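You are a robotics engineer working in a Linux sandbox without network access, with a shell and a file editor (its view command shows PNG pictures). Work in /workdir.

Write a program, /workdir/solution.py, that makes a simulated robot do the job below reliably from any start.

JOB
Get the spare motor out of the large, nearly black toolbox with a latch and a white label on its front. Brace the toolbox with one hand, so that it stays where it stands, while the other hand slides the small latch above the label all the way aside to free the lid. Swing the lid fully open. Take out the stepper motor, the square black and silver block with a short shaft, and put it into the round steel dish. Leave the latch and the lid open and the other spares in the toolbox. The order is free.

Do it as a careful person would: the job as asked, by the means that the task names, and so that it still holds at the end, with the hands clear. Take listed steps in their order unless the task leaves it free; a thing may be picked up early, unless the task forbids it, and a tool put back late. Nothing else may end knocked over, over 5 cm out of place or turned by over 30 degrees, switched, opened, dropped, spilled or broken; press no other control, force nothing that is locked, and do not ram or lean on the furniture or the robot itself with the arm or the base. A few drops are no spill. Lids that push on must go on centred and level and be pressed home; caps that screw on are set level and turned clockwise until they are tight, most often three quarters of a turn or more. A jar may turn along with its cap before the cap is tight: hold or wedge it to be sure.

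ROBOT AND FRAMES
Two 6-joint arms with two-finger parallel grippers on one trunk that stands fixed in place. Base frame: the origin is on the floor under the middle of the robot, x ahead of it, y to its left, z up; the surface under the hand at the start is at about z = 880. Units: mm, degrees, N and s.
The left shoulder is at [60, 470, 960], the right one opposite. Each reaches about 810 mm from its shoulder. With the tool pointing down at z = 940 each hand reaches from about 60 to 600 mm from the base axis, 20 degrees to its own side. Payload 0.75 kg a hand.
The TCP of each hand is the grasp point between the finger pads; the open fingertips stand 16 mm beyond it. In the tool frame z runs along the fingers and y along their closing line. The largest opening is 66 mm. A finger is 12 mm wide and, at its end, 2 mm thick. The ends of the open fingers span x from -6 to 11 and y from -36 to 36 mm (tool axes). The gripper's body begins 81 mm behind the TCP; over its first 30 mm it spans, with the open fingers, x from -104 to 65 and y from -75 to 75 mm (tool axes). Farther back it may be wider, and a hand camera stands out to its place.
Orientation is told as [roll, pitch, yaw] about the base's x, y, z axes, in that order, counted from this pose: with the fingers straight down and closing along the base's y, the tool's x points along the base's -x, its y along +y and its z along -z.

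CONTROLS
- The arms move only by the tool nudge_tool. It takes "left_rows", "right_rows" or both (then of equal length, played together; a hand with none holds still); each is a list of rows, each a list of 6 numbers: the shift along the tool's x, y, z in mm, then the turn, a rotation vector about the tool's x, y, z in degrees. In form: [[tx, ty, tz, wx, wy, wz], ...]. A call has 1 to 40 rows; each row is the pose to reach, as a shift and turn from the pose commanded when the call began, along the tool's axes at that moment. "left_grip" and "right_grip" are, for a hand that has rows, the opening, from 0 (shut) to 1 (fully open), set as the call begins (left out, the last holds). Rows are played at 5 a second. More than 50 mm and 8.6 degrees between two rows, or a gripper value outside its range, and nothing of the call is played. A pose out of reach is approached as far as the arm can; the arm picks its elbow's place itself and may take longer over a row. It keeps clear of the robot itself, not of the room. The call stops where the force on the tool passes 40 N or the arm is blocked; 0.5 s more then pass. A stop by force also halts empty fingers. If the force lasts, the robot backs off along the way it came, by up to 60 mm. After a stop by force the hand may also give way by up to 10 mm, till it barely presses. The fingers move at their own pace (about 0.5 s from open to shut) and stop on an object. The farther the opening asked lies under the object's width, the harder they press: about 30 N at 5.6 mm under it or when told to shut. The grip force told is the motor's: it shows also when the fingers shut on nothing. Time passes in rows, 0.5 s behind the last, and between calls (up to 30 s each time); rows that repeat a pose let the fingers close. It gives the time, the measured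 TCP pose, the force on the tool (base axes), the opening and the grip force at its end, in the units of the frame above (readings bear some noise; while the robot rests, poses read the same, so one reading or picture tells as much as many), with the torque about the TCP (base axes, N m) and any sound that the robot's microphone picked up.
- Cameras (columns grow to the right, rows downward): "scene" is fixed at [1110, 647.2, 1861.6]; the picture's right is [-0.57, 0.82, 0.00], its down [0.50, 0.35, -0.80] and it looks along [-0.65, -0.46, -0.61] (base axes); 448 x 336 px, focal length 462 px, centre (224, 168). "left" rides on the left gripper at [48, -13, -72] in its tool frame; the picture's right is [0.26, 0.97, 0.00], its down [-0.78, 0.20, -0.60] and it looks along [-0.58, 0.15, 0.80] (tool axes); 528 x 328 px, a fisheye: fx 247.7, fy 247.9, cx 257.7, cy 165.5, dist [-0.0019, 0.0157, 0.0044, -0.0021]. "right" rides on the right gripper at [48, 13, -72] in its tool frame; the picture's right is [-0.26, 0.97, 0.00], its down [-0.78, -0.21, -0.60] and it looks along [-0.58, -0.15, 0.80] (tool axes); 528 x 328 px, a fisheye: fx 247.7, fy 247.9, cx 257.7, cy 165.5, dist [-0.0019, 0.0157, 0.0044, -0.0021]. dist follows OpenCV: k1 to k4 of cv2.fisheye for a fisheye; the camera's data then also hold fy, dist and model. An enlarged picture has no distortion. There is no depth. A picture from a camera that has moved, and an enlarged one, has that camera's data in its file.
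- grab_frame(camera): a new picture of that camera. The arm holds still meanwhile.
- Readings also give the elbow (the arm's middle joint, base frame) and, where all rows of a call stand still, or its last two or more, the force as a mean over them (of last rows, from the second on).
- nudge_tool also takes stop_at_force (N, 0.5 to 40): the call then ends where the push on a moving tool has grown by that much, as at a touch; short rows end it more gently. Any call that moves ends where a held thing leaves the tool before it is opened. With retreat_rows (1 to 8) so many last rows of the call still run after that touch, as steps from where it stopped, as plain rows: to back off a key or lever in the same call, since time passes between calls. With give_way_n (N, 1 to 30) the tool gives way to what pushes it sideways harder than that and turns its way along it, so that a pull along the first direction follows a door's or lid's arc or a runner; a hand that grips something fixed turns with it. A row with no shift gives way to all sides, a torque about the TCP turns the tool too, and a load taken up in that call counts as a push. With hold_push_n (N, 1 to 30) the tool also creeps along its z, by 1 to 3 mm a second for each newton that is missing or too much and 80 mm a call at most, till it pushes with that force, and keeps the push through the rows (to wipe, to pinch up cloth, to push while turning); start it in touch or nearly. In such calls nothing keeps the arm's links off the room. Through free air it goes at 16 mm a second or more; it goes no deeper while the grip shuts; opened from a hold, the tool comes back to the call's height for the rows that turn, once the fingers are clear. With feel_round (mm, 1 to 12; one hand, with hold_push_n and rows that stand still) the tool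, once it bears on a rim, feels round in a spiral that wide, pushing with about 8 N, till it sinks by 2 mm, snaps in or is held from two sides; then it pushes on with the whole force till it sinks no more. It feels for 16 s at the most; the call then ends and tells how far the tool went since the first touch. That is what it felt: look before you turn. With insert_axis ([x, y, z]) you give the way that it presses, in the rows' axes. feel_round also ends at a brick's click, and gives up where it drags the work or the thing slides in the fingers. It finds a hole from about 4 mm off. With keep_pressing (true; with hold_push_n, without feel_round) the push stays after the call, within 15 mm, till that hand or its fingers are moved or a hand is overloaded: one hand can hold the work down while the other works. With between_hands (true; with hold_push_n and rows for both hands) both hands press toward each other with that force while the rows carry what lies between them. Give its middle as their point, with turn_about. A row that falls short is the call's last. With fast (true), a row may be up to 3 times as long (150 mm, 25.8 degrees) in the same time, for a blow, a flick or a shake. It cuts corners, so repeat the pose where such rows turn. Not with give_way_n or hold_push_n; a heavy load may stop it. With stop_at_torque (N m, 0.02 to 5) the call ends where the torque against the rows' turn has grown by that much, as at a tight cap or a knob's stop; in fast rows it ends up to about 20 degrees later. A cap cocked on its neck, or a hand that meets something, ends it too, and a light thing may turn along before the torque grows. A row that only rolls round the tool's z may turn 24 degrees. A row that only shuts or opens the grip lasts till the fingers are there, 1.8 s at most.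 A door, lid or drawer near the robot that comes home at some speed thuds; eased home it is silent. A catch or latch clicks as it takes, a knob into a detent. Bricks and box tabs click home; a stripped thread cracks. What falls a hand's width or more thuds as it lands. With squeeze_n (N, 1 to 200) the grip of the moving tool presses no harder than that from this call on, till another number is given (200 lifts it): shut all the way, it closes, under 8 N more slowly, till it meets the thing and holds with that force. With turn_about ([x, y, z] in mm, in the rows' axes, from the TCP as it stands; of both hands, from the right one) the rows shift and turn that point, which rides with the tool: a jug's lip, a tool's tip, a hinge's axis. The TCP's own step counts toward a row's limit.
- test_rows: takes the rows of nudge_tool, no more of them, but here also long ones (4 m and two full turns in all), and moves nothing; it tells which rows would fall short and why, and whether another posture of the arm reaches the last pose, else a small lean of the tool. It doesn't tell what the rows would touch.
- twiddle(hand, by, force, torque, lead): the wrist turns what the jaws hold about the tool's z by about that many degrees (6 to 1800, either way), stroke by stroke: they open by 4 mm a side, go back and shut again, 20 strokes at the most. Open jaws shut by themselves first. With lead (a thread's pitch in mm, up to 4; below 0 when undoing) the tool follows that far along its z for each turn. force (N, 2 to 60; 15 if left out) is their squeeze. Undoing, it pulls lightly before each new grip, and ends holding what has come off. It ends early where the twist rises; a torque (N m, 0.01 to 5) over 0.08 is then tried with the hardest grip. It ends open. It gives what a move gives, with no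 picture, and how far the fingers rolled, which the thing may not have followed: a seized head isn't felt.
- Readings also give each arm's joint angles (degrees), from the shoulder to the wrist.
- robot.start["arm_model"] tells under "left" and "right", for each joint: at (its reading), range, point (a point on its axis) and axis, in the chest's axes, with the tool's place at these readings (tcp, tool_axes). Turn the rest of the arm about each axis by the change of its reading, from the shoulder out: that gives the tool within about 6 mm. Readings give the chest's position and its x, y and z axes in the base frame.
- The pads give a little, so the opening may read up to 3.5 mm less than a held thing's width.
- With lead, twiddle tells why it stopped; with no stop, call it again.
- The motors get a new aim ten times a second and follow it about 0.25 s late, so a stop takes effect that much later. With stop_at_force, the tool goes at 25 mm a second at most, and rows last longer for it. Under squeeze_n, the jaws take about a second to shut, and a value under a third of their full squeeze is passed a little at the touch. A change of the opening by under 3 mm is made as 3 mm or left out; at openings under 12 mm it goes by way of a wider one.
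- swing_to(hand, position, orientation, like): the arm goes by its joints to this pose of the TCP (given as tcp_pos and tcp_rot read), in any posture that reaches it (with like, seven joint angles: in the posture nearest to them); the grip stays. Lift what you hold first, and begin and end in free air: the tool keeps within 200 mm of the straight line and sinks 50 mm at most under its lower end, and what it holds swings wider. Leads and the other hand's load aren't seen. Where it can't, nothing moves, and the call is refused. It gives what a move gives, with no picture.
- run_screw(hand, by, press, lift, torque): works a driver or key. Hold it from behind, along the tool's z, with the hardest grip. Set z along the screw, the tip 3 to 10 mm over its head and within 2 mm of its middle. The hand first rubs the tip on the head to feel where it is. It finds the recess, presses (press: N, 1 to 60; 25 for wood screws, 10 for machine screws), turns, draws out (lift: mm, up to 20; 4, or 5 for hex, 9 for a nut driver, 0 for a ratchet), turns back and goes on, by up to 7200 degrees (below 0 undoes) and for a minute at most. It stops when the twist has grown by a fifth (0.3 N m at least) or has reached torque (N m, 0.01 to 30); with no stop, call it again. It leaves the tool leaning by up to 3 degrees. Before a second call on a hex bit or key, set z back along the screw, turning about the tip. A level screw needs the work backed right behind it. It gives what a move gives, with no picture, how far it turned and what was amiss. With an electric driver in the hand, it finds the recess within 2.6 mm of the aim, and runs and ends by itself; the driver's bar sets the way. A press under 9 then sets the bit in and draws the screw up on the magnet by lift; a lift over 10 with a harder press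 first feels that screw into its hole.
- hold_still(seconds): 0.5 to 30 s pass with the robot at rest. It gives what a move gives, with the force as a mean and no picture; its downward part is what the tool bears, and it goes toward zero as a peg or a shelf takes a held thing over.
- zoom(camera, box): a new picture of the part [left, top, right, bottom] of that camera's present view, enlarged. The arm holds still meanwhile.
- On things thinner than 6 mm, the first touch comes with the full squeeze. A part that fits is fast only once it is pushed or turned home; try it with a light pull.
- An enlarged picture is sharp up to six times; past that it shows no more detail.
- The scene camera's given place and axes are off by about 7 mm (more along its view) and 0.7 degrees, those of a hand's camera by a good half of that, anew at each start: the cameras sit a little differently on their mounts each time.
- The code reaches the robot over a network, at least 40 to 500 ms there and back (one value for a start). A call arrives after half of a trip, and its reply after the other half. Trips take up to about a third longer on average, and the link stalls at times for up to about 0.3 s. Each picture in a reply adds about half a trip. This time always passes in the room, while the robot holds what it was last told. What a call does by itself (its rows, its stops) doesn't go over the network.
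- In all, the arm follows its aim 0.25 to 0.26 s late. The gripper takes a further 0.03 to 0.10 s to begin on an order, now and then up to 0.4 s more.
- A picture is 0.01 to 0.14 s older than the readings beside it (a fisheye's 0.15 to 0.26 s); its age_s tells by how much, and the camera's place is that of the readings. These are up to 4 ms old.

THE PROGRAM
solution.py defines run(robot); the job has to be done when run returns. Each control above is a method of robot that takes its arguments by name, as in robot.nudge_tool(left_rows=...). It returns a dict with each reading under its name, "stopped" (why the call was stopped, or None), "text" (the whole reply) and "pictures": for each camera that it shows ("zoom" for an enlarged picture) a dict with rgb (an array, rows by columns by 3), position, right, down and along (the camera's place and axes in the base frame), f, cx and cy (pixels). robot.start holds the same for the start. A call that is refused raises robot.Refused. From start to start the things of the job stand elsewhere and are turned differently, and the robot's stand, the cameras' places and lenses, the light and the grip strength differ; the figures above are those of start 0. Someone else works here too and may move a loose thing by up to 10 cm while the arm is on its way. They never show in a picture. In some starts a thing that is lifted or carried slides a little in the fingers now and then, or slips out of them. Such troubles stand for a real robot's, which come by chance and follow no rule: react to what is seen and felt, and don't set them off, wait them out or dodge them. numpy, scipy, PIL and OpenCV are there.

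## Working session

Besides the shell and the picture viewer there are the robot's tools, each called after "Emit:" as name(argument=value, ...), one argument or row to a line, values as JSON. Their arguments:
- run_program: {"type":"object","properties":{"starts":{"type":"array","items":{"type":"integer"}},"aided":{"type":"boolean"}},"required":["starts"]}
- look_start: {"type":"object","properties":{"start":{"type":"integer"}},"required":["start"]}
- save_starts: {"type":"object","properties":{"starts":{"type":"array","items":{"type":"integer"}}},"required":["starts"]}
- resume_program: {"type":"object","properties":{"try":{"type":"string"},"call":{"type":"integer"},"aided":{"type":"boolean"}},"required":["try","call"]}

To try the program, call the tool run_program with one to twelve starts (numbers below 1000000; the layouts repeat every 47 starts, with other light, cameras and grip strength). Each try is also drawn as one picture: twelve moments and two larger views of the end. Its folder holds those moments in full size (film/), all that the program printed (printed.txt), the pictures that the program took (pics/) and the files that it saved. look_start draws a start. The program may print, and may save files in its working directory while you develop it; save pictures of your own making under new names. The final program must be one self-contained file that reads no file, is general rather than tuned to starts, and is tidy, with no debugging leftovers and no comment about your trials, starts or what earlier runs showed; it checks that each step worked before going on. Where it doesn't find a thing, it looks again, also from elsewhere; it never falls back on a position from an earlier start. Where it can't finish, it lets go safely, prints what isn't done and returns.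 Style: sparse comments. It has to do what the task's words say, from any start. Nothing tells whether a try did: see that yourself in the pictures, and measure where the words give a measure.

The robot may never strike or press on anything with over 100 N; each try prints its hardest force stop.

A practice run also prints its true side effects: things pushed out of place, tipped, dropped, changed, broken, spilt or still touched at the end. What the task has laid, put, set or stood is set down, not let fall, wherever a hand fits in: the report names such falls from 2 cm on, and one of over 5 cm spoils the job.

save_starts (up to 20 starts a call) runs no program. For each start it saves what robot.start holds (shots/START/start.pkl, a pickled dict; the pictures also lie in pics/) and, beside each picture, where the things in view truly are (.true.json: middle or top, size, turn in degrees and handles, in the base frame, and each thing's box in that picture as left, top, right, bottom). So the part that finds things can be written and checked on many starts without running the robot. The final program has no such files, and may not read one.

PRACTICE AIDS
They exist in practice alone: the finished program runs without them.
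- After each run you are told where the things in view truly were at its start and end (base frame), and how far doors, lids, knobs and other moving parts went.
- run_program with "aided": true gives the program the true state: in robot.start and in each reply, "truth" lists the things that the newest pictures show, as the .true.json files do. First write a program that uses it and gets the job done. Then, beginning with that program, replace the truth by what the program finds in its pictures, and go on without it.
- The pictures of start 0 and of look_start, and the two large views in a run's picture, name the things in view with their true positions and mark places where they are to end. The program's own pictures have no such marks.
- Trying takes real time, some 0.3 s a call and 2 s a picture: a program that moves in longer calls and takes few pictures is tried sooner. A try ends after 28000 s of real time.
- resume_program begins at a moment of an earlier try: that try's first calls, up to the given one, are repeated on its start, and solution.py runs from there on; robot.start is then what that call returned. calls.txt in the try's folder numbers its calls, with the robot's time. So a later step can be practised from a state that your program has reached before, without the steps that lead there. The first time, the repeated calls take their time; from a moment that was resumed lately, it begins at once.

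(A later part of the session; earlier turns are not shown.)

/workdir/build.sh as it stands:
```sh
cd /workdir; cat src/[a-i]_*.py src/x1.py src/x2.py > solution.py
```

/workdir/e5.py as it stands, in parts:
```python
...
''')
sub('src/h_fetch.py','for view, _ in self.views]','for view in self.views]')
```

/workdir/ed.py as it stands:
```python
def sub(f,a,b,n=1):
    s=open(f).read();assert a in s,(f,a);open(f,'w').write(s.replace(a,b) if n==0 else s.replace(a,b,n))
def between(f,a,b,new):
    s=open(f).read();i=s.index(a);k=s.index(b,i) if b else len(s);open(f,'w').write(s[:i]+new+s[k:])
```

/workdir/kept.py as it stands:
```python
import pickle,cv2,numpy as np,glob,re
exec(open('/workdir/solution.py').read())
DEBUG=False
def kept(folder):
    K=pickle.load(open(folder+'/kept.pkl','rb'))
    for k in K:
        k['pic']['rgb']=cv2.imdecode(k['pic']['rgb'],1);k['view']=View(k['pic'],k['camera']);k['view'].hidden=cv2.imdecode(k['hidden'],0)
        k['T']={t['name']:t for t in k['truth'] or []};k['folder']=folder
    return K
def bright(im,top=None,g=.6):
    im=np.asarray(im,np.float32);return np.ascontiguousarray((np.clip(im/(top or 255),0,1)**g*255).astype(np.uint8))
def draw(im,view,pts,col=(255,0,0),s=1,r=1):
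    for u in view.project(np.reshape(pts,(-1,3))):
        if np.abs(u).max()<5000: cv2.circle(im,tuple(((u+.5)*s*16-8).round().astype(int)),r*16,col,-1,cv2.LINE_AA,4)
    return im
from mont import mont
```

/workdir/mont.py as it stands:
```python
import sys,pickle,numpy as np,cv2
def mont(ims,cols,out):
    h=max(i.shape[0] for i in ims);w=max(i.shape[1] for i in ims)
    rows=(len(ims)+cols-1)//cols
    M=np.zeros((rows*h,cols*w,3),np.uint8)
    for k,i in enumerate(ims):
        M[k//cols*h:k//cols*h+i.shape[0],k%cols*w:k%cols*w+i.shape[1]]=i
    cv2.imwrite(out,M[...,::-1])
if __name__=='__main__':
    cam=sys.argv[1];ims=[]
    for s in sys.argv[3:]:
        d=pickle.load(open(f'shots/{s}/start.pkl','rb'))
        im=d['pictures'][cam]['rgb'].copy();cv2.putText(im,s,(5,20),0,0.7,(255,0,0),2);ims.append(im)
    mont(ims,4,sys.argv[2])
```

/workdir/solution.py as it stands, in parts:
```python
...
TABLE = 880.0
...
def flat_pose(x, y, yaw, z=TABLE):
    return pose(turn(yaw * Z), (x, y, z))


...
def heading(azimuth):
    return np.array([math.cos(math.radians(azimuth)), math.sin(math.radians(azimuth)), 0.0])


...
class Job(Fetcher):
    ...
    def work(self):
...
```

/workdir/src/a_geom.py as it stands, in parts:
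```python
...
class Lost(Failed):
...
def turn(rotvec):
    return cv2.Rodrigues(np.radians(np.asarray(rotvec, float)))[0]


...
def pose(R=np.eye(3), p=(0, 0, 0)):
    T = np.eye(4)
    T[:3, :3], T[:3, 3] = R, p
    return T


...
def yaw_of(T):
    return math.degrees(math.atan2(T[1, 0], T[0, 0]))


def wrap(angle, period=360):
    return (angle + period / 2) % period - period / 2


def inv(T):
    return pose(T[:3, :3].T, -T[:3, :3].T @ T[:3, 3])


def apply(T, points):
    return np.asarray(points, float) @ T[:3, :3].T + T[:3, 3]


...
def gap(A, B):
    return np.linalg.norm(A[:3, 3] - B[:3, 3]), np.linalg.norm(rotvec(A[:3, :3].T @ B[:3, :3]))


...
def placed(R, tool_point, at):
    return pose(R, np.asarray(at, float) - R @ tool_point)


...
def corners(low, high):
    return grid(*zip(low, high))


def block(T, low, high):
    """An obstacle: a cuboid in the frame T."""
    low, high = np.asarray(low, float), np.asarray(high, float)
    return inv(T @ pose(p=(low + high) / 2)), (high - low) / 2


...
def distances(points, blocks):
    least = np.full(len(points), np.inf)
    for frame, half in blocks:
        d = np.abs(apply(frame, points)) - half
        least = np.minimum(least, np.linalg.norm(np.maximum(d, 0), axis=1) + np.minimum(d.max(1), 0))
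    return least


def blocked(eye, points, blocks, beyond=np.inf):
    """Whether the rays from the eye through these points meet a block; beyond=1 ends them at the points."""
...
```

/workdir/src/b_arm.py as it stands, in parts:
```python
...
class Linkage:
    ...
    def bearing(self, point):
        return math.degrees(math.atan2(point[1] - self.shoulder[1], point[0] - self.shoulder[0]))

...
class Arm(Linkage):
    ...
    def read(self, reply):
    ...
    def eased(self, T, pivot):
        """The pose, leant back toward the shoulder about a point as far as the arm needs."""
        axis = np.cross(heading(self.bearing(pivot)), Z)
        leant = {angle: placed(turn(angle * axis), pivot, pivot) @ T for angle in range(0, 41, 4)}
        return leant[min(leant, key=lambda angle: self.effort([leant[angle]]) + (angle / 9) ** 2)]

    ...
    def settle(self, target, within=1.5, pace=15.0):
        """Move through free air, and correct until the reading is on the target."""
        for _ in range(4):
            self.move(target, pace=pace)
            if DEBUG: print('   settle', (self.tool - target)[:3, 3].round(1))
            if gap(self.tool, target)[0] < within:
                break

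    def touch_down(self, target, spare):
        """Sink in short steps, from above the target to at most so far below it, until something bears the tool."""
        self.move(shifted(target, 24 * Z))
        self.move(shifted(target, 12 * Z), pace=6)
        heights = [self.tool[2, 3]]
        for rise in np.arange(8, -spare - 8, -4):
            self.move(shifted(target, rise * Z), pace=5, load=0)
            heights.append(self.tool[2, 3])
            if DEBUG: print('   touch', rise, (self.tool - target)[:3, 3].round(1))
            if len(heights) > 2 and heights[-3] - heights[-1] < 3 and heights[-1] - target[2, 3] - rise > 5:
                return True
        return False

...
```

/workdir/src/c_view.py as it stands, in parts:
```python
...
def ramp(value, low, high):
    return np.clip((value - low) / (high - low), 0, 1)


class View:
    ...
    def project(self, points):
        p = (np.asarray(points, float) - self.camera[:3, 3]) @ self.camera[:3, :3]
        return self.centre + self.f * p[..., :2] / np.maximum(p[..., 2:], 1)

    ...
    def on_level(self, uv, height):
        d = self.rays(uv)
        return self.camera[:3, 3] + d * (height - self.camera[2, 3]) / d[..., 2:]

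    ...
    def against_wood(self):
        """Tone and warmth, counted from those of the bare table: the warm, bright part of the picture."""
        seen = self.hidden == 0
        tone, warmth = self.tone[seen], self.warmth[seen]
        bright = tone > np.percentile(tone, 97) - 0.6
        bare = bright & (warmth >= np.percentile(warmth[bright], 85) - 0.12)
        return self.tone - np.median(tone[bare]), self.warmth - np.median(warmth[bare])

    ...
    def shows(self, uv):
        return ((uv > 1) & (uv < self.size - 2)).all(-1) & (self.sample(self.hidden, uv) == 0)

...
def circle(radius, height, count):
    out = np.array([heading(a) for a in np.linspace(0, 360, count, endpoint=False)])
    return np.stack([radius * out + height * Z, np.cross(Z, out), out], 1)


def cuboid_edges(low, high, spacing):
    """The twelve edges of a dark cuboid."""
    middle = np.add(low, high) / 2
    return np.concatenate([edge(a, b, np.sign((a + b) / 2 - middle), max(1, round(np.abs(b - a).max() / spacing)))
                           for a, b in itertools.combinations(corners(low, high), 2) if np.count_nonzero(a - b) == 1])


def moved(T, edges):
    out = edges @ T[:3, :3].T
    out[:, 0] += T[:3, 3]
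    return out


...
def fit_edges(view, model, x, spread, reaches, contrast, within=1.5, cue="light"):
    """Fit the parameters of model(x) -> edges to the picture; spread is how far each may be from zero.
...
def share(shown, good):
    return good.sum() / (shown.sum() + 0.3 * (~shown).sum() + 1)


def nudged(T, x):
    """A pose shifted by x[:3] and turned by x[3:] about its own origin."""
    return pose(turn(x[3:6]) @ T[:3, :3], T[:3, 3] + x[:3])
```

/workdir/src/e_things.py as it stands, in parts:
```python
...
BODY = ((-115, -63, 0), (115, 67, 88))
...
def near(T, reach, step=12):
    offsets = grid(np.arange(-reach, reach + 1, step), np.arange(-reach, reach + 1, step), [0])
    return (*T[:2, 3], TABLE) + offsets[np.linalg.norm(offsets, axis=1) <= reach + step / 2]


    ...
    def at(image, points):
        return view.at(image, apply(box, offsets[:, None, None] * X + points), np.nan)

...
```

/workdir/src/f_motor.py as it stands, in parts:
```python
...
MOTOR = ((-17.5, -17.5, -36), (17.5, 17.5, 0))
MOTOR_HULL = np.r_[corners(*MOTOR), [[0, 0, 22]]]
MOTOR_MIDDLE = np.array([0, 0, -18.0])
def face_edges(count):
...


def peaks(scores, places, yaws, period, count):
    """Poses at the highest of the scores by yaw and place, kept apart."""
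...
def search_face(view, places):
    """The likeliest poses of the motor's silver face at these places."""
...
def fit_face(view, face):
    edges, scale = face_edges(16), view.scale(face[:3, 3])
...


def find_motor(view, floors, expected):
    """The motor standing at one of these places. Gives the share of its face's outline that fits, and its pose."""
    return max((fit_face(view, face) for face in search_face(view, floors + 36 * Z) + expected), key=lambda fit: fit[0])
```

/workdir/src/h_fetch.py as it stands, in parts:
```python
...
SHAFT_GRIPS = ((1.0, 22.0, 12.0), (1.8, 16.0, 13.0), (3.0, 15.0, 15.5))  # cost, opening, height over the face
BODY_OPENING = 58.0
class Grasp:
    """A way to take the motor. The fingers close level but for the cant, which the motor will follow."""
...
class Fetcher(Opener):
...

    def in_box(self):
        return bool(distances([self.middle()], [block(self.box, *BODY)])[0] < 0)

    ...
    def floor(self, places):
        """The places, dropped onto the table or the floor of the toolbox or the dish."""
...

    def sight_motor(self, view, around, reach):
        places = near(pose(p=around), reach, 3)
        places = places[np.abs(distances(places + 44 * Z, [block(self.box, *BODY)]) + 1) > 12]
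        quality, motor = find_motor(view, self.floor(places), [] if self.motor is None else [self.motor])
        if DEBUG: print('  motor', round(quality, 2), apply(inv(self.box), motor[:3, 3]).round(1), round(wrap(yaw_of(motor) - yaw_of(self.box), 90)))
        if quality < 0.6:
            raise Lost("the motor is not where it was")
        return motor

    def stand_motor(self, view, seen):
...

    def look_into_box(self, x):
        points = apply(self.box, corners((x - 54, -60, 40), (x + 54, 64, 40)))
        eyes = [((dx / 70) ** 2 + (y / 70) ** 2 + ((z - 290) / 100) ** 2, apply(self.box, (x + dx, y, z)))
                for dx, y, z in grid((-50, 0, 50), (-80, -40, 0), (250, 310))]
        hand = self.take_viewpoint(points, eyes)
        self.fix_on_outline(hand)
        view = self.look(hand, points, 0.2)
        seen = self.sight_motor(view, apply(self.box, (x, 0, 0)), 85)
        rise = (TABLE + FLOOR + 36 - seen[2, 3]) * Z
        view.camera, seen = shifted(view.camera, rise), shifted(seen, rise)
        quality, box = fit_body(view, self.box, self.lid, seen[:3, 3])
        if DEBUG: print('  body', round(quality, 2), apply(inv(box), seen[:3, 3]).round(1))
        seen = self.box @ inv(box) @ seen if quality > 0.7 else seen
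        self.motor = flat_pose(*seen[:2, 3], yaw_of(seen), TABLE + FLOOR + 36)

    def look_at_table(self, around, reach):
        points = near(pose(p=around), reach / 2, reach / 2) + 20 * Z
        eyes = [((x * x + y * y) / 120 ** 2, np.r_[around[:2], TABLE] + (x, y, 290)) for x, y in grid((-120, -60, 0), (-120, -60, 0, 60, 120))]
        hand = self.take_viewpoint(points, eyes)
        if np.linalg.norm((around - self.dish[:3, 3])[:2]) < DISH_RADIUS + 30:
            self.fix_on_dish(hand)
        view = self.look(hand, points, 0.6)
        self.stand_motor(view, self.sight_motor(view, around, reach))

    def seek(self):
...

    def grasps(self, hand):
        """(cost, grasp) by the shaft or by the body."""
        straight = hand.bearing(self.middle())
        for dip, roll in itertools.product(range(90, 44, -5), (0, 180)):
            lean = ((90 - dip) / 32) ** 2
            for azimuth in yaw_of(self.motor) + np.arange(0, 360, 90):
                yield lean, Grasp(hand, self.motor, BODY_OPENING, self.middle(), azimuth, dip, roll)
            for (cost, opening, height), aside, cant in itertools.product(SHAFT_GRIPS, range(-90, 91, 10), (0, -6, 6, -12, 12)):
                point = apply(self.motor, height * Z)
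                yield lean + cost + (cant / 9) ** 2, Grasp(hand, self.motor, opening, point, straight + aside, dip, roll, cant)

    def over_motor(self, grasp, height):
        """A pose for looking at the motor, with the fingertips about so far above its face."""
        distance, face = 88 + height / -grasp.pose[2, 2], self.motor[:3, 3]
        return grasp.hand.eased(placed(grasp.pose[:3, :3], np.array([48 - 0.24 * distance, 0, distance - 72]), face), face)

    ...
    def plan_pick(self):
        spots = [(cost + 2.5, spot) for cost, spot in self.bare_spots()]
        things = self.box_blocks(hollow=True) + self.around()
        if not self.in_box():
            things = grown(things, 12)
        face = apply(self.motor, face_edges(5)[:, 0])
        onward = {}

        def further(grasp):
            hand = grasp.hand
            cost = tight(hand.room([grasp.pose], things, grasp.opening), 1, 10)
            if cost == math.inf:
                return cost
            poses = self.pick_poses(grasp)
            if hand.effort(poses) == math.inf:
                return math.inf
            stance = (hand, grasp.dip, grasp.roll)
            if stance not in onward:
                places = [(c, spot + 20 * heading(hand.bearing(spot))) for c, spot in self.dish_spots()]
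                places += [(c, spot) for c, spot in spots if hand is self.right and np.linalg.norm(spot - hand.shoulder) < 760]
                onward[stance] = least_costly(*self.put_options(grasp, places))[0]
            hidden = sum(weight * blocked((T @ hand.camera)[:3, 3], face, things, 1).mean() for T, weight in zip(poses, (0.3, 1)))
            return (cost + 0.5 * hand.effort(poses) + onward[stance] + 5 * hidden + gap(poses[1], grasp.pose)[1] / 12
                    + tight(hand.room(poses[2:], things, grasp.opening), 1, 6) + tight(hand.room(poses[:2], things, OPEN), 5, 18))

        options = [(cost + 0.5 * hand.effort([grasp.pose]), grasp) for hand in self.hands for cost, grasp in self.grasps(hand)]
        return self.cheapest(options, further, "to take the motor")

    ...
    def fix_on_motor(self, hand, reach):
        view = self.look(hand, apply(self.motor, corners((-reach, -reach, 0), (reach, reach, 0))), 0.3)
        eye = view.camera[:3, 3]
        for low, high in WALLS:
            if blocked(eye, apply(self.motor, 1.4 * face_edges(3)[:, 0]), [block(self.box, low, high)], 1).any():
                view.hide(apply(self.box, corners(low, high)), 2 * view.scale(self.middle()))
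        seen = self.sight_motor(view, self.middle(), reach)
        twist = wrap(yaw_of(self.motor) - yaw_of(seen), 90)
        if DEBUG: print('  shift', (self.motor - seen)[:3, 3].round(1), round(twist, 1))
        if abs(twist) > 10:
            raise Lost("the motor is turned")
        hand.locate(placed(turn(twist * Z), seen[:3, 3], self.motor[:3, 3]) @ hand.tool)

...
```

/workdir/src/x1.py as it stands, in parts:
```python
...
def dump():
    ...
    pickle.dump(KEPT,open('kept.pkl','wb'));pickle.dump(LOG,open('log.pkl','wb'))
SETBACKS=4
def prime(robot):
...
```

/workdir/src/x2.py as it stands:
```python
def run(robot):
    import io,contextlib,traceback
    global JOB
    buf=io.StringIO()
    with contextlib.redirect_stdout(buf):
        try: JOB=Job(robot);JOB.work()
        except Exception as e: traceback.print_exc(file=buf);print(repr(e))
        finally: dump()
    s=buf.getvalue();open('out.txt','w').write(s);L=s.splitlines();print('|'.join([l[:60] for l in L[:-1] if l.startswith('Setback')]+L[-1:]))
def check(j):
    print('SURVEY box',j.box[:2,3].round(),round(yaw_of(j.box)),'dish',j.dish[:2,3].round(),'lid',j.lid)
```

```bash
cd /workdir; cat > e1.py <<'EOF'
exec(open('ed.py').read())
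F='src/f_motor.py';H='src/h_fetch.py'
sub(F,'''MOTOR_HULL =''','''MOTOR_BLACK = ((-17, -17, -35.8), (17, 17, -7))
MOTOR_HULL =''')
between(F,'def find_motor(',None,'''def lying(motor):
    return motor[2, 2] < 0.5


def resting(middle, yaw, on_side):
    """The motor's pose, upright or on a side, with its middle here."""
    return placed(turn(yaw * Z) @ turn(90 * on_side * X), MOTOR_MIDDLE, middle)


def black_edges(view, motor):
    """The edges of the motor's black part that show against its silver cap or against what lies behind."""
    eye, edges = apply(inv(motor), view.camera[:3, 3]), cuboid_edges(*MOTOR_BLACK, 3)
    capped = edges[:, 0, 2] == MOTOR_BLACK[1][2]
    shown = ~blocked(eye, edges[:, 0] + 1.5 * edges[:, 2], [block(np.eye(4), *MOTOR)], 1)
    outer = ~blocked(eye, edges[:, 0] + 1.5 * edges[:, 2], [block(np.eye(4), *MOTOR_BLACK)])
    edges[capped, 2] = Z
    return edges[shown & (capped | outer)]


def fit_side(view, motor):
    edges, scale = black_edges(view, motor), view.scale(motor[:3, 3])
    x, shown, good = fit_edges(view, lambda x: moved(nudged(motor, x), edges), np.zeros(6), [15, 15, 3, 0.5, 0.5, 8],
                               scale * np.array([9, 5, 2.5, 1.5]), 0.3, max(1.5, 1.2 * scale))
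    return share(shown, good), nudged(motor, x)


def search_side(view, middles, yaws):
    """The likeliest poses of a small dark block on a bright ground, with its middle at one of these places."""
    dark = ramp(-view.against_wood[0], 0.45, 0.9)
    inside, around = (view.at(dark, middles[:, None] + circle(r, 0, 16)[:, 0], unseen).mean(1) for r, unseen in ((10, 0), (38, 0.3)))
    return [resting(spot[:3, 3], yaw, True) for spot in peaks((inside - 2 * around)[None], middles, np.zeros(1), 360, 2) for yaw in yaws]


def find_standing(view, floors, expected):
    """The motor upright at one of these places. Gives the share of its face's outline that fits, and its pose."""
    return max((fit_face(view, face) for face in search_face(view, floors + 36 * Z) + expected), key=lambda fit: fit[0])


def find_lying(view, floors, yaws):
    return max((fit_side(view, motor) for motor in search_side(view, floors + 18 * Z, yaws)), key=lambda fit: fit[0])
''')
between(H,'    def sight_motor(','    def look_into_box(','''    def sight_motor(self, view, around, reach, fallen=False):
        """The motor near this place: in the stance it is known to have, else upright or, if it may have fallen, on a side."""
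        places = near(pose(p=around), reach, 3)
        floors = self.floor(places[np.abs(distances(places + 44 * Z, [block(self.box, *BODY)]) + 1) > 12])
        known = [] if self.motor is None else [self.motor]
        if known and lying(self.motor):
            quality, motor = find_lying(view, floors, yaw_of(self.motor) + np.array([-8, 0, 8]))
        else:
            quality, motor = find_standing(view, floors, known)
        if fallen and quality < 0.8:
            fit, on_side = find_lying(view, floors, range(0, 360, 15))
            quality, motor = max((quality, motor), (fit - 0.1, on_side), key=lambda fit: fit[0])
        if DEBUG: print('  motor', round(quality, 2), lying(motor), apply(inv(self.box), motor[:3, 3]).round(1), round(wrap(yaw_of(motor) - yaw_of(self.box), 90)))
        if quality < 0.6:
            raise Lost("the motor is not where it was")
        return motor

''')
sub(H,'''        self.stand_motor(view, self.sight_motor(view, around, reach))
''','''        seen = self.sight_motor(view, around, reach, fallen=True)
        middle = apply(seen, MOTOR_MIDDLE)
        self.motor = resting(view.on_level(view.project(middle), self.floor([middle])[0, 2] + 18), yaw_of(seen), lying(seen))
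''')
sub(H,'''    def in_box(self):''','''    def top(self):
        """The frame of the motor's upper side."""
        return pose(turn(yaw_of(self.motor) * Z), self.middle() + 18 * Z)

    def in_box(self):''')
between(H,'    def grasps(self, hand):','    def over_motor(','''    def grasps(self, hand):
        """(cost, grasp) by the shaft or by the body. The ends of a lying motor are taken above its shaft."""
        straight, cants = hand.bearing(self.middle()), (0, -6, 6, -12, 12)
        if lying(self.motor):
            ways = [(BODY_OPENING, self.middle() + (3 if a % 180 else 12) * Z, yaw_of(self.motor) + a, cant, 0 if a % 180 else 1.5)
                    for a, cant in itertools.product(range(0, 360, 90), cants)]
        else:
            ways = [(BODY_OPENING, self.middle(), yaw_of(self.motor) + a, 0, 0) for a in range(0, 360, 90)]
            ways += [(opening, apply(self.motor, height * Z), straight + aside, cant, cost)
                     for (cost, opening, height), aside, cant in itertools.product(SHAFT_GRIPS, range(-90, 91, 10), cants)]
        for dip, roll, (opening, point, azimuth, cant, cost) in itertools.product(range(90, 44, -5), (0, 180), ways):
            yield cost + ((90 - dip) / 32) ** 2 + (cant / 9) ** 2, Grasp(hand, self.motor, opening, point, azimuth, dip, roll, cant)

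''')
sub(H,'''about so far above its face."""
        distance, face = 88 + height / -grasp.pose[2, 2], self.motor[:3, 3]
        return grasp.hand.eased(placed(grasp.pose[:3, :3], np.array([48 - 0.24 * distance, 0, distance - 72]), face), face)''','''about so far above it."""
        distance, top = 88 + height / -grasp.pose[2, 2], self.top()[:3, 3]
        return grasp.hand.eased(placed(grasp.pose[:3, :3], np.array([48 - 0.24 * distance, 0, distance - 72]), top), top)''')
sub(H,"face = apply(self.motor, face_edges(5)[:, 0])","face = apply(self.top(), face_edges(5)[:, 0])")
sub(H,"apply(self.motor, corners((-reach, -reach, 0), (reach, reach, 0))), 0.3)","apply(self.top(), corners((-reach, -reach, 0), (reach, reach, 0))), 0.3 + 0.2 * lying(self.motor))")
sub(H,"apply(self.motor, 1.4 * face_edges(3)[:, 0])","apply(self.top(), 1.4 * face_edges(3)[:, 0])")
EOF
python e1.py; sh build.sh; cat > t23.py <<'EOF'
exec(open('kept.py').read())
import time
K=kept('runs/032_start119');ims=[]
for k in K[3:7]:
    v=k['view'];fl=near(pose(p=(363,-376,880)),110,3);t=time.time()
    qs,ms=find_standing(v,fl,[]);q,m=find_lying(v,fl,range(0,360,15))
    print(round(qs,2),round(q,2),apply(m,MOTOR_MIDDLE).round(1),round(yaw_of(m)),'%.1fs'%(time.time()-t))
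    im=bright(v.rgb);draw(im,v,moved(m,black_edges(v,m))[:,0]);draw(im,v,apply(m,MOTOR_HULL),(0,255,0),r=2)
    u=v.project(apply(m,MOTOR_MIDDLE)).astype(int);ims.append(cv2.resize(im[max(0,u[1]-130):u[1]+130,max(0,u[0]-130):u[0]+130],(400,400)))
mont(ims,4,'v/a.png')
# upright motors on the table or in the dish
for f in sorted(glob.glob('runs/029_start1*')):
    for i,k in enumerate(kept(f)):
        m=k['T'].get('stepper motor')
        if k['stage']=='seek' and m and k['box'] is not None and distances([m['centre']],[block(k['box'],*BODY)])[0]>0 and k['view'].f>500:
            v=k['view'];fl=near(pose(p=m['centre']),110,3)+(m['foot_top_z'][0]-880)*Z
            print(f[5:],i,round(find_standing(v,fl,[])[0],2),round(find_lying(v,fl,range(0,360,15))[0],2),end='; ')
EOF
python t23.py
```

```text
0.94 0.92 [ 380.5 -372.3  897.5] -141 0.6s
0.34 0.72 [ 372.1 -375.9  899. ] -140 0.6s
0.26 0.72 [ 370.6 -378.9  897.4] -141 0.6s
0.68 0.8 [ 364.6 -379.9  892.7] -140 0.5s
```

View /workdir/v/a.png

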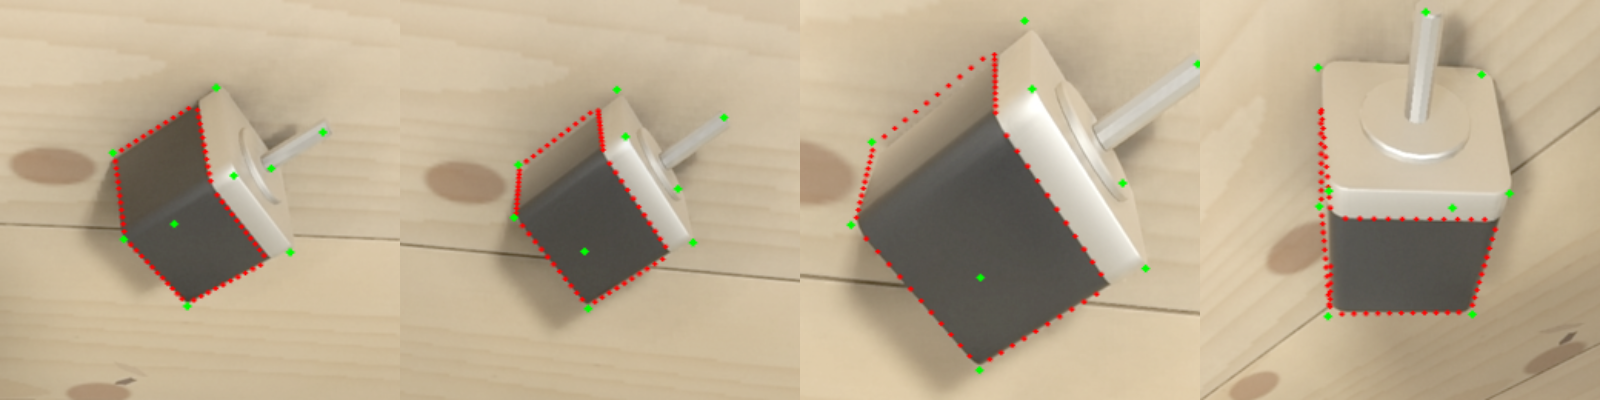

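```bash
cd /workdir; cat > t23.py <<'EOF'
exec(open('kept.py').read())
K=kept('runs/032_start119');ims=[]
def show(v,fl,t):
    qs,ms=find_standing(v,fl,[]);q,m=find_lying(v,fl,range(0,360,15))
    im=bright(v.rgb);draw(im,v,moved(m,black_edges(v,m))[:,0]);draw(im,v,apply(ms,face_edges(10)[:,0]),(0,255,0))
    im=cv2.resize(im,(400,400));cv2.putText(im,'%s up %.2f z%.0f side %.2f'%(t,qs,ms[2,3],q),(3,14),0,.5,(0,0,255),1);ims.append(im)
for k in K[3:7:3]: show(k['view'],near(pose(p=(363,-376,880)),110,3),'')
for f in sorted(glob.glob('runs/02[5-9]_start1*')):
    for i,k in enumerate(kept(f)):
        m=k['T'].get('stepper motor')
        if k['stage'] in('seek','pick') and m and k['box'] is not None and distances([m['centre']],[block(k['box'],*BODY)])[0]>0 and k['width']>60 and len(ims)<12 and 'dish' not in k:
            pass
        if k['stage'] in('seek',) and m and k['box'] is not None and distances([m['centre']],[block(k['box'],*BODY)])[0]>0 and len(ims)<12 and k['view'].f>400:
            v=k['view'];fl=near(pose(p=m['centre']),110,3)+(m['foot_top_z'][0]-880)*Z
            if v.shows(v.project(m['centre'])[None])[0] and gap(k['camera'],pose(p=m['centre']))[0]<400: show(v,fl,f[-3:]+' %d'%i)
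mont(ims,4,'v/a.png')
EOF
python t23.py; grep -A4 "== seek" runs/029_start120/out.txt | head -30
```

```text
== seek
plan to get a view 1.7
  outline 0.56
  anchor right [-0.9 16.2 -2.1] [ 0.1 -0.5  0.4] 16 1
  motor 0.98 [-86.  -17.5  28.4] 7
--
== seek
plan to get a view 1.2
  motor 0.98 [-276.  -104.7   35.3] -24
plan to take the motor 0.1
== pick
--
== seek
plan to get a view 1.2
  motor 0.98 [-232.8  -63.    25.1] -26
plan to take the motor 0.3
== pick
--
== seek
plan to get a view 1.2
  dish 0.85 [ 1. -1. -1.]
  motor 0.98 [-385.   142.    55.7] 2
Done: the toolbox is open and the motor is in the dish.
```

View /workdir/v/a.png

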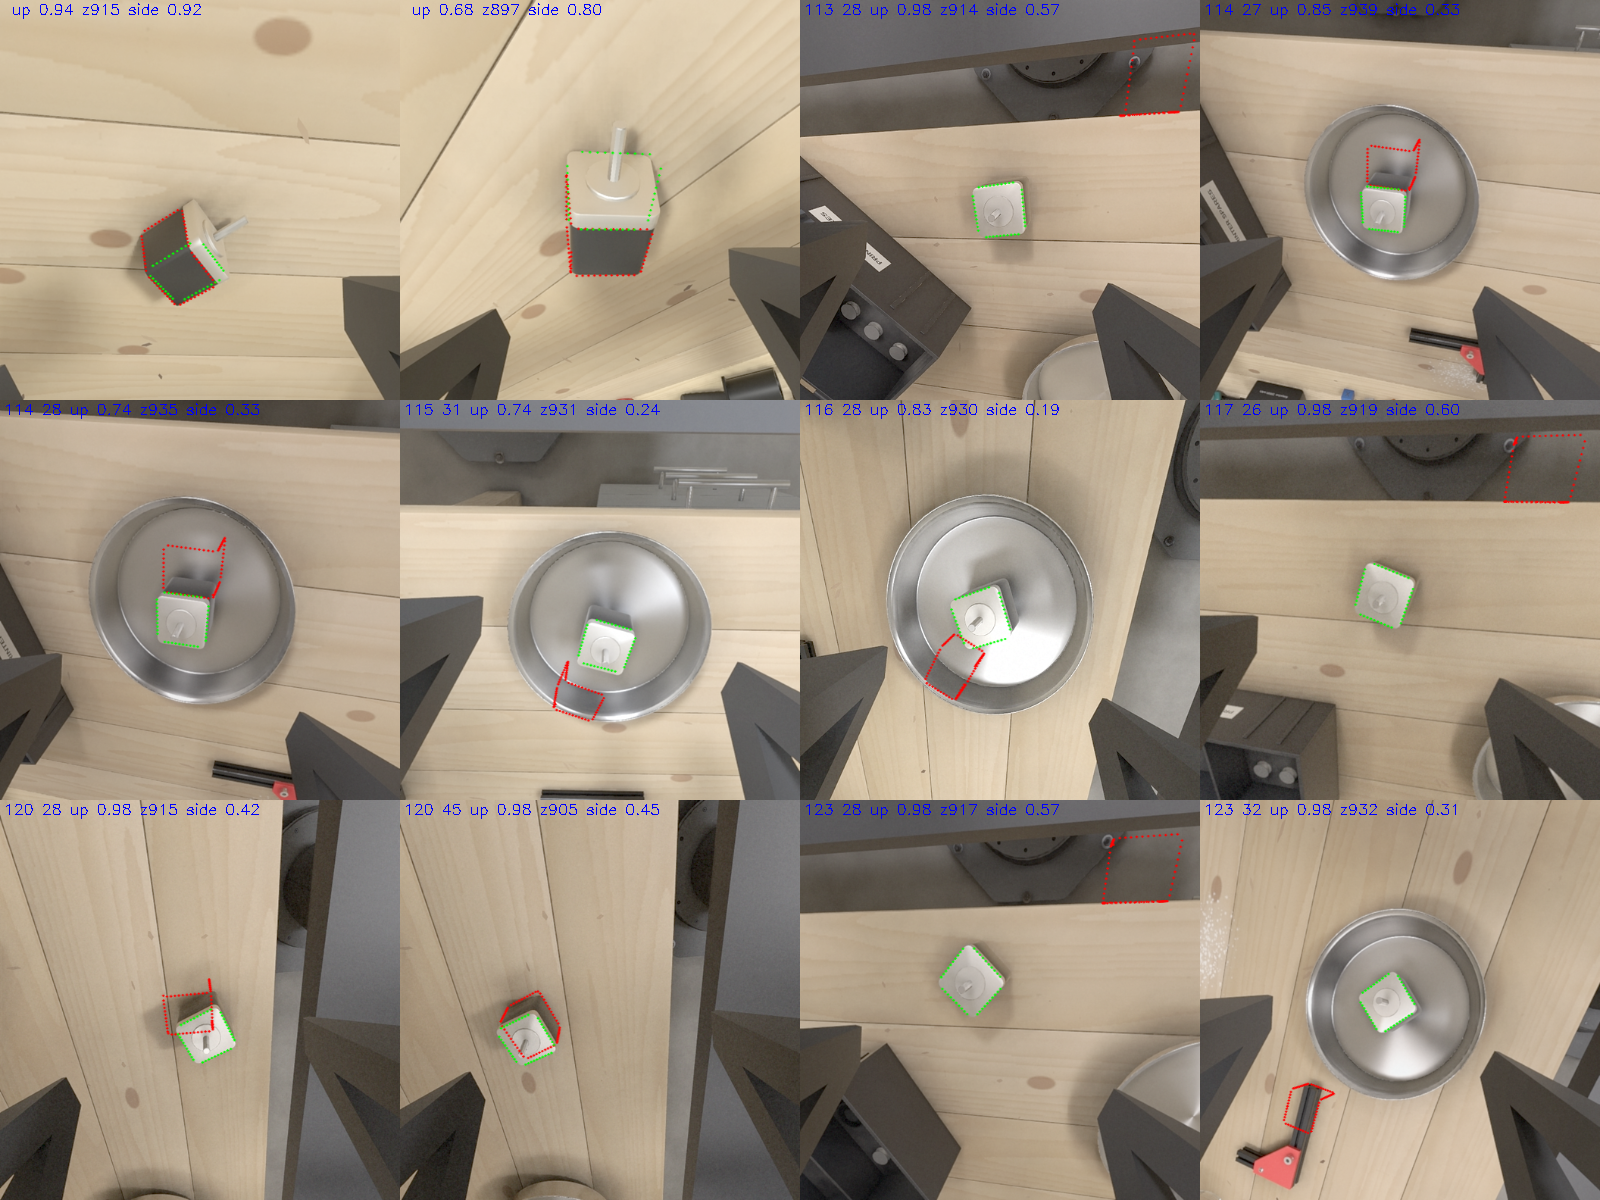

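```bash
cd /workdir; cat > e1.py <<'EOF'
exec(open('ed.py').read())
F='src/f_motor.py';H='src/h_fetch.py'
between(H,"        if fallen and quality < 0.8:","        if DEBUG: print('  motor'",'''        if fallen:
            bright = np.median(view.at(view.against_wood[0], apply(motor, 0.7 * face_edges(5)[:, 0]), 0)) > -0.5
            fit, on_side = find_lying(view, floors, range(0, 360, 15))
            quality, motor = max((quality * bright, motor), (fit - 0.06, on_side), key=lambda fit: fit[0])
''')
between(H,"        if self.trace is not None:\n            inside","        for look, *where",'''        if self.trace is not None:
            outside = distances([np.r_[self.trace[:2], TABLE + 44]], [block(self.box, *BODY)])[0]
            looks = looks if outside < 100 else []
            looks.insert(2 * (outside < 0), (self.look_at_table, self.trace, 110))
            looks += [(self.look_at_table, self.trace + 130 * heading(a), 110) for a in range(0, 360, 72)]
''')
EOF
python e1.py; cat > src/y4.py <<'EOF'
def run(robot):
    global JOB
    prime(robot);j=JOB=Job(robot);j.box=flat_pose(440,-79,10);j.lid=96;j.lid_tries=1;j.unlatched=True;j.trace=np.array([330,-420,1100.])
    try: j.work()
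    finally: dump()
EOF
cat src/[a-i]_*.py src/x1.py src/y4.py > solution.py
```

```text
(no output)
```

Emit:
resume_program(
  try="029_start119",
  call=193,
  aided=true,
)

```text
start 119: the program crashed; ended at 402 s after 15 calls; force stops 0; side effects: spare motor was dropped, not set down; stepper motor was let fall 22 cm into its place; picture: runs/033_start119/film.png
truly, at the start (base frame, mm): spares case middle [441.0, -85.0, 924.0], turned 10.0 degrees; spares case latch middle [453.0, -155.0, 965.0], slid to 0.0 (shut 0.0, open 26.0); spares case lid middle [440.0, -82.0, 977.0], turned to -0.0 degrees (shut 0.0, open 96.0); steel parts dish middle [340.0, 123.0, 901.0], turned -9.0 degrees; glass wash jar middle [540.0, 570.0, 925.0], turned -90.0 degrees
truly, at the end (base frame, mm): spares case middle [440.0, -79.0, 924.0], turned 10.0 degrees; spares case latch middle [478.0, -145.0, 965.0], slid to 26.0 (shut 0.0, open 26.0); spares case lid middle [425.0, 5.0, 1034.0], turned to 96.0 degrees (shut 0.0, open 96.0); stepper motor middle [363.0, -376.0, 897.0], turned 3.0 degrees; steel parts dish middle [340.0, 123.0, 901.0], turned -9.0 degrees; small blower housing middle [413.0, -105.0, 888.0], turned 2.0 degrees; belt idler middle [345.0, -56.0, 887.0], turned 10.0 degrees; belt idler middle [379.0, -50.0, 887.0], turned 10.0 degrees; belt idler middle [411.0, -47.0, 887.0], turned 10.0 degrees; frame corner middle [551.0, 247.0, 889.0], turned -90.0 degrees
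truly, parts that move: spares case latch slides from 0 (shut) to 26 (open) mm: 0 at the start, 0 to 26 on the way, 26 at the end; spares case lid turns from 0 (shut) to 96 (open) degrees: -0 at the start, -0 to 96 on the way, 96 at the end; frame corner screw turns from 0 (shut) to 1440 (open) degrees: -0 at the start, -0 to -0 on the way, -0 at the end
== survey
calib right [-6.8 -2.1  1.5] [1.   0.76]
calib right [-6.8 -2.1  1.6] [1. 1.]
calib left [-5.2 -0.4  4. ] [1. 1.]
  sight right [0.9, 0.62, 0.64, 0.54, 0.65, 0.78] [130, 55, 53, 7, 34, 61] ([434.0, -58.0, 888.0], 11)
  sight left [0.89, 0.73, 0.71, 0.73, 0.72, 0.75] [129, 87, 83, 80, 68, 107] ([418.0, -98.0, 888.0], 10)
  label 0.6 2 lid 96.0
  dish right 0.53 [330. 144. 899.]
  dish left 0.77 [316. 110. 880.]
Traceback (most recent call last):
  File "solution.py", line 1933, in run
    try: j.work()
         ~~~~~~^^
  File "solution.py", line 1881, in work
    self.step()
    ~~~~~~~~~^^
  File "solution.py", line 1844, in step
    self.take_stock()
    ~~~~~~~~~~~~~~~^^
  File "solution.py", line 1838, in take_stock
    if DEBUG: check(self)
              ^^^^^
NameError: name 'check' is not defined
```

```bash
cd /workdir; tail -2 src/x2.py >> src/x1.py; sed -i '$d' src/x2.py; sed -i '$d' src/x2.py; sed -i 's/^SETBACKS=4/SETBACKS=6/' src/x1.py; sed -i "s/if DEBUG: print('   settle'/if DEBUG>1: print('   settle'/; s/if DEBUG: print('   touch'/if DEBUG>1: print('   touch'/" src/b_arm.py; cat src/[a-i]_*.py src/x1.py src/y4.py > solution.py
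```

```text
(no output)
```

Emit:
resume_program(
  try="029_start119",
  call=193,
  aided=true,
)

```text
start 119: the program ran to its end; ended at 790 s after 179 calls; force stops 0; side effects: spare motor was dropped, not set down; stepper motor was let fall 11 cm into its place; picture: runs/034_start119/film.png
truly, at the start (base frame, mm): spares case middle [441.0, -85.0, 924.0], turned 10.0 degrees; spares case latch middle [453.0, -155.0, 965.0], slid to 0.0 (shut 0.0, open 26.0); spares case lid middle [440.0, -82.0, 977.0], turned to -0.0 degrees (shut 0.0, open 96.0); steel parts dish middle [340.0, 123.0, 901.0], turned -9.0 degrees; glass wash jar middle [540.0, 570.0, 925.0], turned -90.0 degrees
truly, at the end (base frame, mm): spares case middle [440.0, -79.0, 924.0], turned 10.0 degrees; spares case lid middle [425.0, 6.0, 1034.0], turned to 95.7 degrees (shut 0.0, open 96.0); stepper motor middle [350.0, -181.0, 898.0], turned -65.0 degrees; steel parts dish middle [340.0, 123.0, 901.0], turned -9.0 degrees; glass wash jar middle [540.0, 570.0, 925.0], turned -90.0 degrees; wire brush middle [540.0, 790.0, 900.0], turned -87.0 degrees
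truly, parts that move: spares case latch slides from 0 (shut) to 26 (open) mm: 0 at the start, 0 to 26 on the way, 26 at the end; spares case lid turns from 0 (shut) to 96 (open) degrees: -0 at the start, -0 to 96 on the way, 95.7 at the end; frame corner screw turns from 0 (shut) to 1440 (open) degrees: -0 at the start, -0 to -0 on the way, -0 at the end; printer door turns from 0 (shut) to 100 (open) degrees: 57.1 at the start, 57.1 to 57.1 on the way, 57.1 at the end; printer menu dial turns from 0 (shut) to 240 (open) degrees: 0 at the start, 0 to 0 on the way, 0 at the end
eft [0.64, 0.6, 0.54, 0.6, 0.5, 0.59] [51, 35, 0, -2, 5, 18] ([421.0, -107.0, 886.0], 11)
  label 1.0 2 lid 96.0
  dish right 0.59 [330. 155. 893.]
  dish left 0.84 [320. 103. 881.]
SURVEY box [433. -80.] 11 dish [325. 129.] lid 96.0
== seek
plan to get a view 1.4
  motor 0.9 True [ -75.6 -178.5   13.7] -28
plan to take the motor 7.9
== pick
pick right 58.0 (83, 55, 8) 9.1
  motor 0.43 True [ -68. -185.   23.] -28
Setback: the motor is not where it was
== survey
  sight right [0.84, 0.68, 0.67, 0.61, 0.61, 0.8] [124, 91, 63, 31, 29, 77] ([433.0, -58.0, 892.0], 11)
  sight left [0.63, 0.58, 0.54, 0.58, 0.47, 0.59] [52, 30, 28, -1, 8, 17] ([420.0, -106.0, 887.0], 10)
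  label 1.0 2 lid 96.0
  dish right 0.6 [328. 146. 900.]
  dish left 0.84 [321. 102. 879.]
SURVEY box [433. -80.] 11 dish [324. 124.] lid 96.0
== seek
plan to get a view 1.5
  motor 0.89 True [ -77.2 -178.6   16.3] -28
plan to take the motor 6.1
== pick
pick right 58.0 (85, 59, -170) 10.3
  motor 0.65 True [ -68.  -178.    18.1] -28
  shift [-10.   -2.3  -0.1] 0.3
  motor 0.68 True [ -82.8 -182.2   13.3] -28
  shift [3.8 4.7 4.7] 0.1
  at grasp [-0.2  0.2  0.4]
  width 35.1
REPLY right stopped in row 5 (right hand): the held thing left the tool; the commanded pose is now the measured one None 0.0 [0.  1.5 0.3]
Setback: stopped in row 5 (right hand): the held thing left the tool; the commanded pose is now the measured one
== survey
  sight right [0.83, 0.67, 0.66, 0.59, 0.61, 0.77] [122, 92, 61, 31, 30, 74] ([438.0, -54.0, 877.0], 11)
  sight left [0.63, 0.56, 0.51, 0.56, 0.57, 0.66] [52, 37, 30, 4, 40, 57] ([418.0, -103.0, 889.0], 10)
  label 1.0 2 lid 96.0
  dish right 0.59 [328. 145. 900.]
  dish left 0.78 [320. 103. 880.]
SURVEY box [433. -80.] 11 dish [324. 124.] lid 96.0
== seek
plan to get a view 1.3
  motor 0.72 True [ -85.1 -171.7   18.8] -26
plan to take the motor 7.1
== pick
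pick right 58.0 (61, 64, 167) 10.2
  motor 0.63 True [ -80.7 -177.3   20.8] -27
  shift [-5.4  4.5 -2.8] 0.8
  motor 0.81 True [ -82.7 -172.7    7.3] -27
  shift [-2.6  0.4 10.7] 0.8
  at grasp [-0.4 -0.8  1.5]
  width 34.8
== put
plan to set the motor down 6.4
plan to set the motor down 9.3
put (-4, 65, 180) [ 274. -200.  908.]
REPLY right stopped in row 6 (right hand): the held thing left the tool; the commanded pose is now the measured one None 0.0 [2.2 2.6 1.5]
Setback: stopped in row 6 (right hand): the held thing left the tool; the commanded pose is now the measured one
Not done: the motor is not in the dish
```

```bash
cd /workdir; grep -v "sight\|label\|dish [rl]" runs/034_start119/printed.txt | cut -c1-170 | head -90
```

```text
== survey
calib right [-6.8 -2.1  1.5] [1.   0.76]
calib right [-6.8 -2.1  1.6] [1. 1.]
calib left [-5.2 -0.4  4. ] [1. 1.]
SURVEY box [430. -70.] 11 dish [318. 106.] lid 96.0
== seek
plan to get a view 1.2
  motor 0.74 True [-116.3 -270.7   16.9] 32
plan to take the motor 11.0
== pick
pick right 58.0 (-48, 80, 0) 13.0
  motor 0.92 True [-123.7 -273.8   14.5] 30
  shift [6.1 4.2 3.5] 2.0
  motor 0.92 True [-117.8 -273.3   18.5] 31
  shift [ 0.3  2.6 -0.5] 0.3
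  at grasp [-0.7 -0.8  1.1]
  width 34.4
== put
plan to set the motor down 12.6
plan to set the motor down 8.4
put (51, 80, 0) [ 281. -199.  910.]
  down [2.9 2.3 2.9] 34.6
== seek
plan to get a view 1.3
  motor 0.62 True [-187.2 -105.7   17.5] 42
plan to take the motor 7.4
== pick
pick left 58.0 (-45, 45, 174) 20.1
  motor 0.96 True [-178.2 -110.9    3.2] 43
  shift [-9.9  3.4 14.8] -0.3
  motor 0.9 True [-178.9 -109.1   21. ] 43
  shift [-8.9  1.8 -3. ] -0.9
  at grasp [-1.1  0.2  1.3]
  width 0.0
Setback: the motor is not in the fingers
== survey
SURVEY box [430. -70.] 10 dish [320. 107.] lid 96.0
== seek
plan to get a view 1.5
  motor 0.93 True [-159.8 -167.3   14.9] -30
plan to take the motor 11.3
== pick
pick right 58.0 (-110, 80, 0) 13.0
  motor 0.73 True [-157.9 -170.9   16.5] -29
  shift [-4.2  3.6  1.5] -1.6
  motor 0.73 True [-161.4 -169.6   17.2] -31
  shift [-0.5  2.9  0.8] 0.3
  at grasp [ 1.  -1.   0.5]
  width 34.4
REPLY right stopped in row 5 (right hand): the held thing left the tool; the commanded pose is now the measured one None 0.0 [1.9 2.  3.6]
Setback: stopped in row 5 (right hand): the held thing left the tool; the commanded pose is now the measured one
== survey
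SURVEY box [433. -80.] 11 dish [325. 129.] lid 96.0
== seek
plan to get a view 1.4
  motor 0.9 True [ -75.6 -178.5   13.7] -28
plan to take the motor 7.9
== pick
pick right 58.0 (83, 55, 8) 9.1
  motor 0.43 True [ -68. -185.   23.] -28
Setback: the motor is not where it was
== survey
SURVEY box [433. -80.] 11 dish [324. 124.] lid 96.0
== seek
plan to get a view 1.5
  motor 0.89 True [ -77.2 -178.6   16.3] -28
plan to take the motor 6.1
== pick
pick right 58.0 (85, 59, -170) 10.3
  motor 0.65 True [ -68.  -178.    18.1] -28
  shift [-10.   -2.3  -0.1] 0.3
  motor 0.68 True [ -82.8 -182.2   13.3] -28
  shift [3.8 4.7 4.7] 0.1
  at grasp [-0.2  0.2  0.4]
  width 35.1
REPLY right stopped in row 5 (right hand): the held thing left the tool; the commanded pose is now the measured one None 0.0 [0.  1.5 0.3]
Setback: stopped in row 5 (right hand): the held thing left the tool; the commanded pose is now the measured one
== survey
SURVEY box [433. -80.] 11 dish [324. 124.] lid 96.0
== seek
plan to get a view 1.3
  motor 0.72 True [ -85.1 -171.7   18.8] -26
plan to take the motor 7.1
== pick
pick right 58.0 (61, 64, 167) 10.2
  motor 0.63 True [ -80.7 -177.3   20.8] -27
  shift [-5.4  4.5 -2.8] 0.8
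  motor 0.81 True [ -82.7 -172.7    7.3] -27
  shift [-2.6  0.4 10.7] 0.8
  at grasp [-0.4 -0.8  1.5]
```

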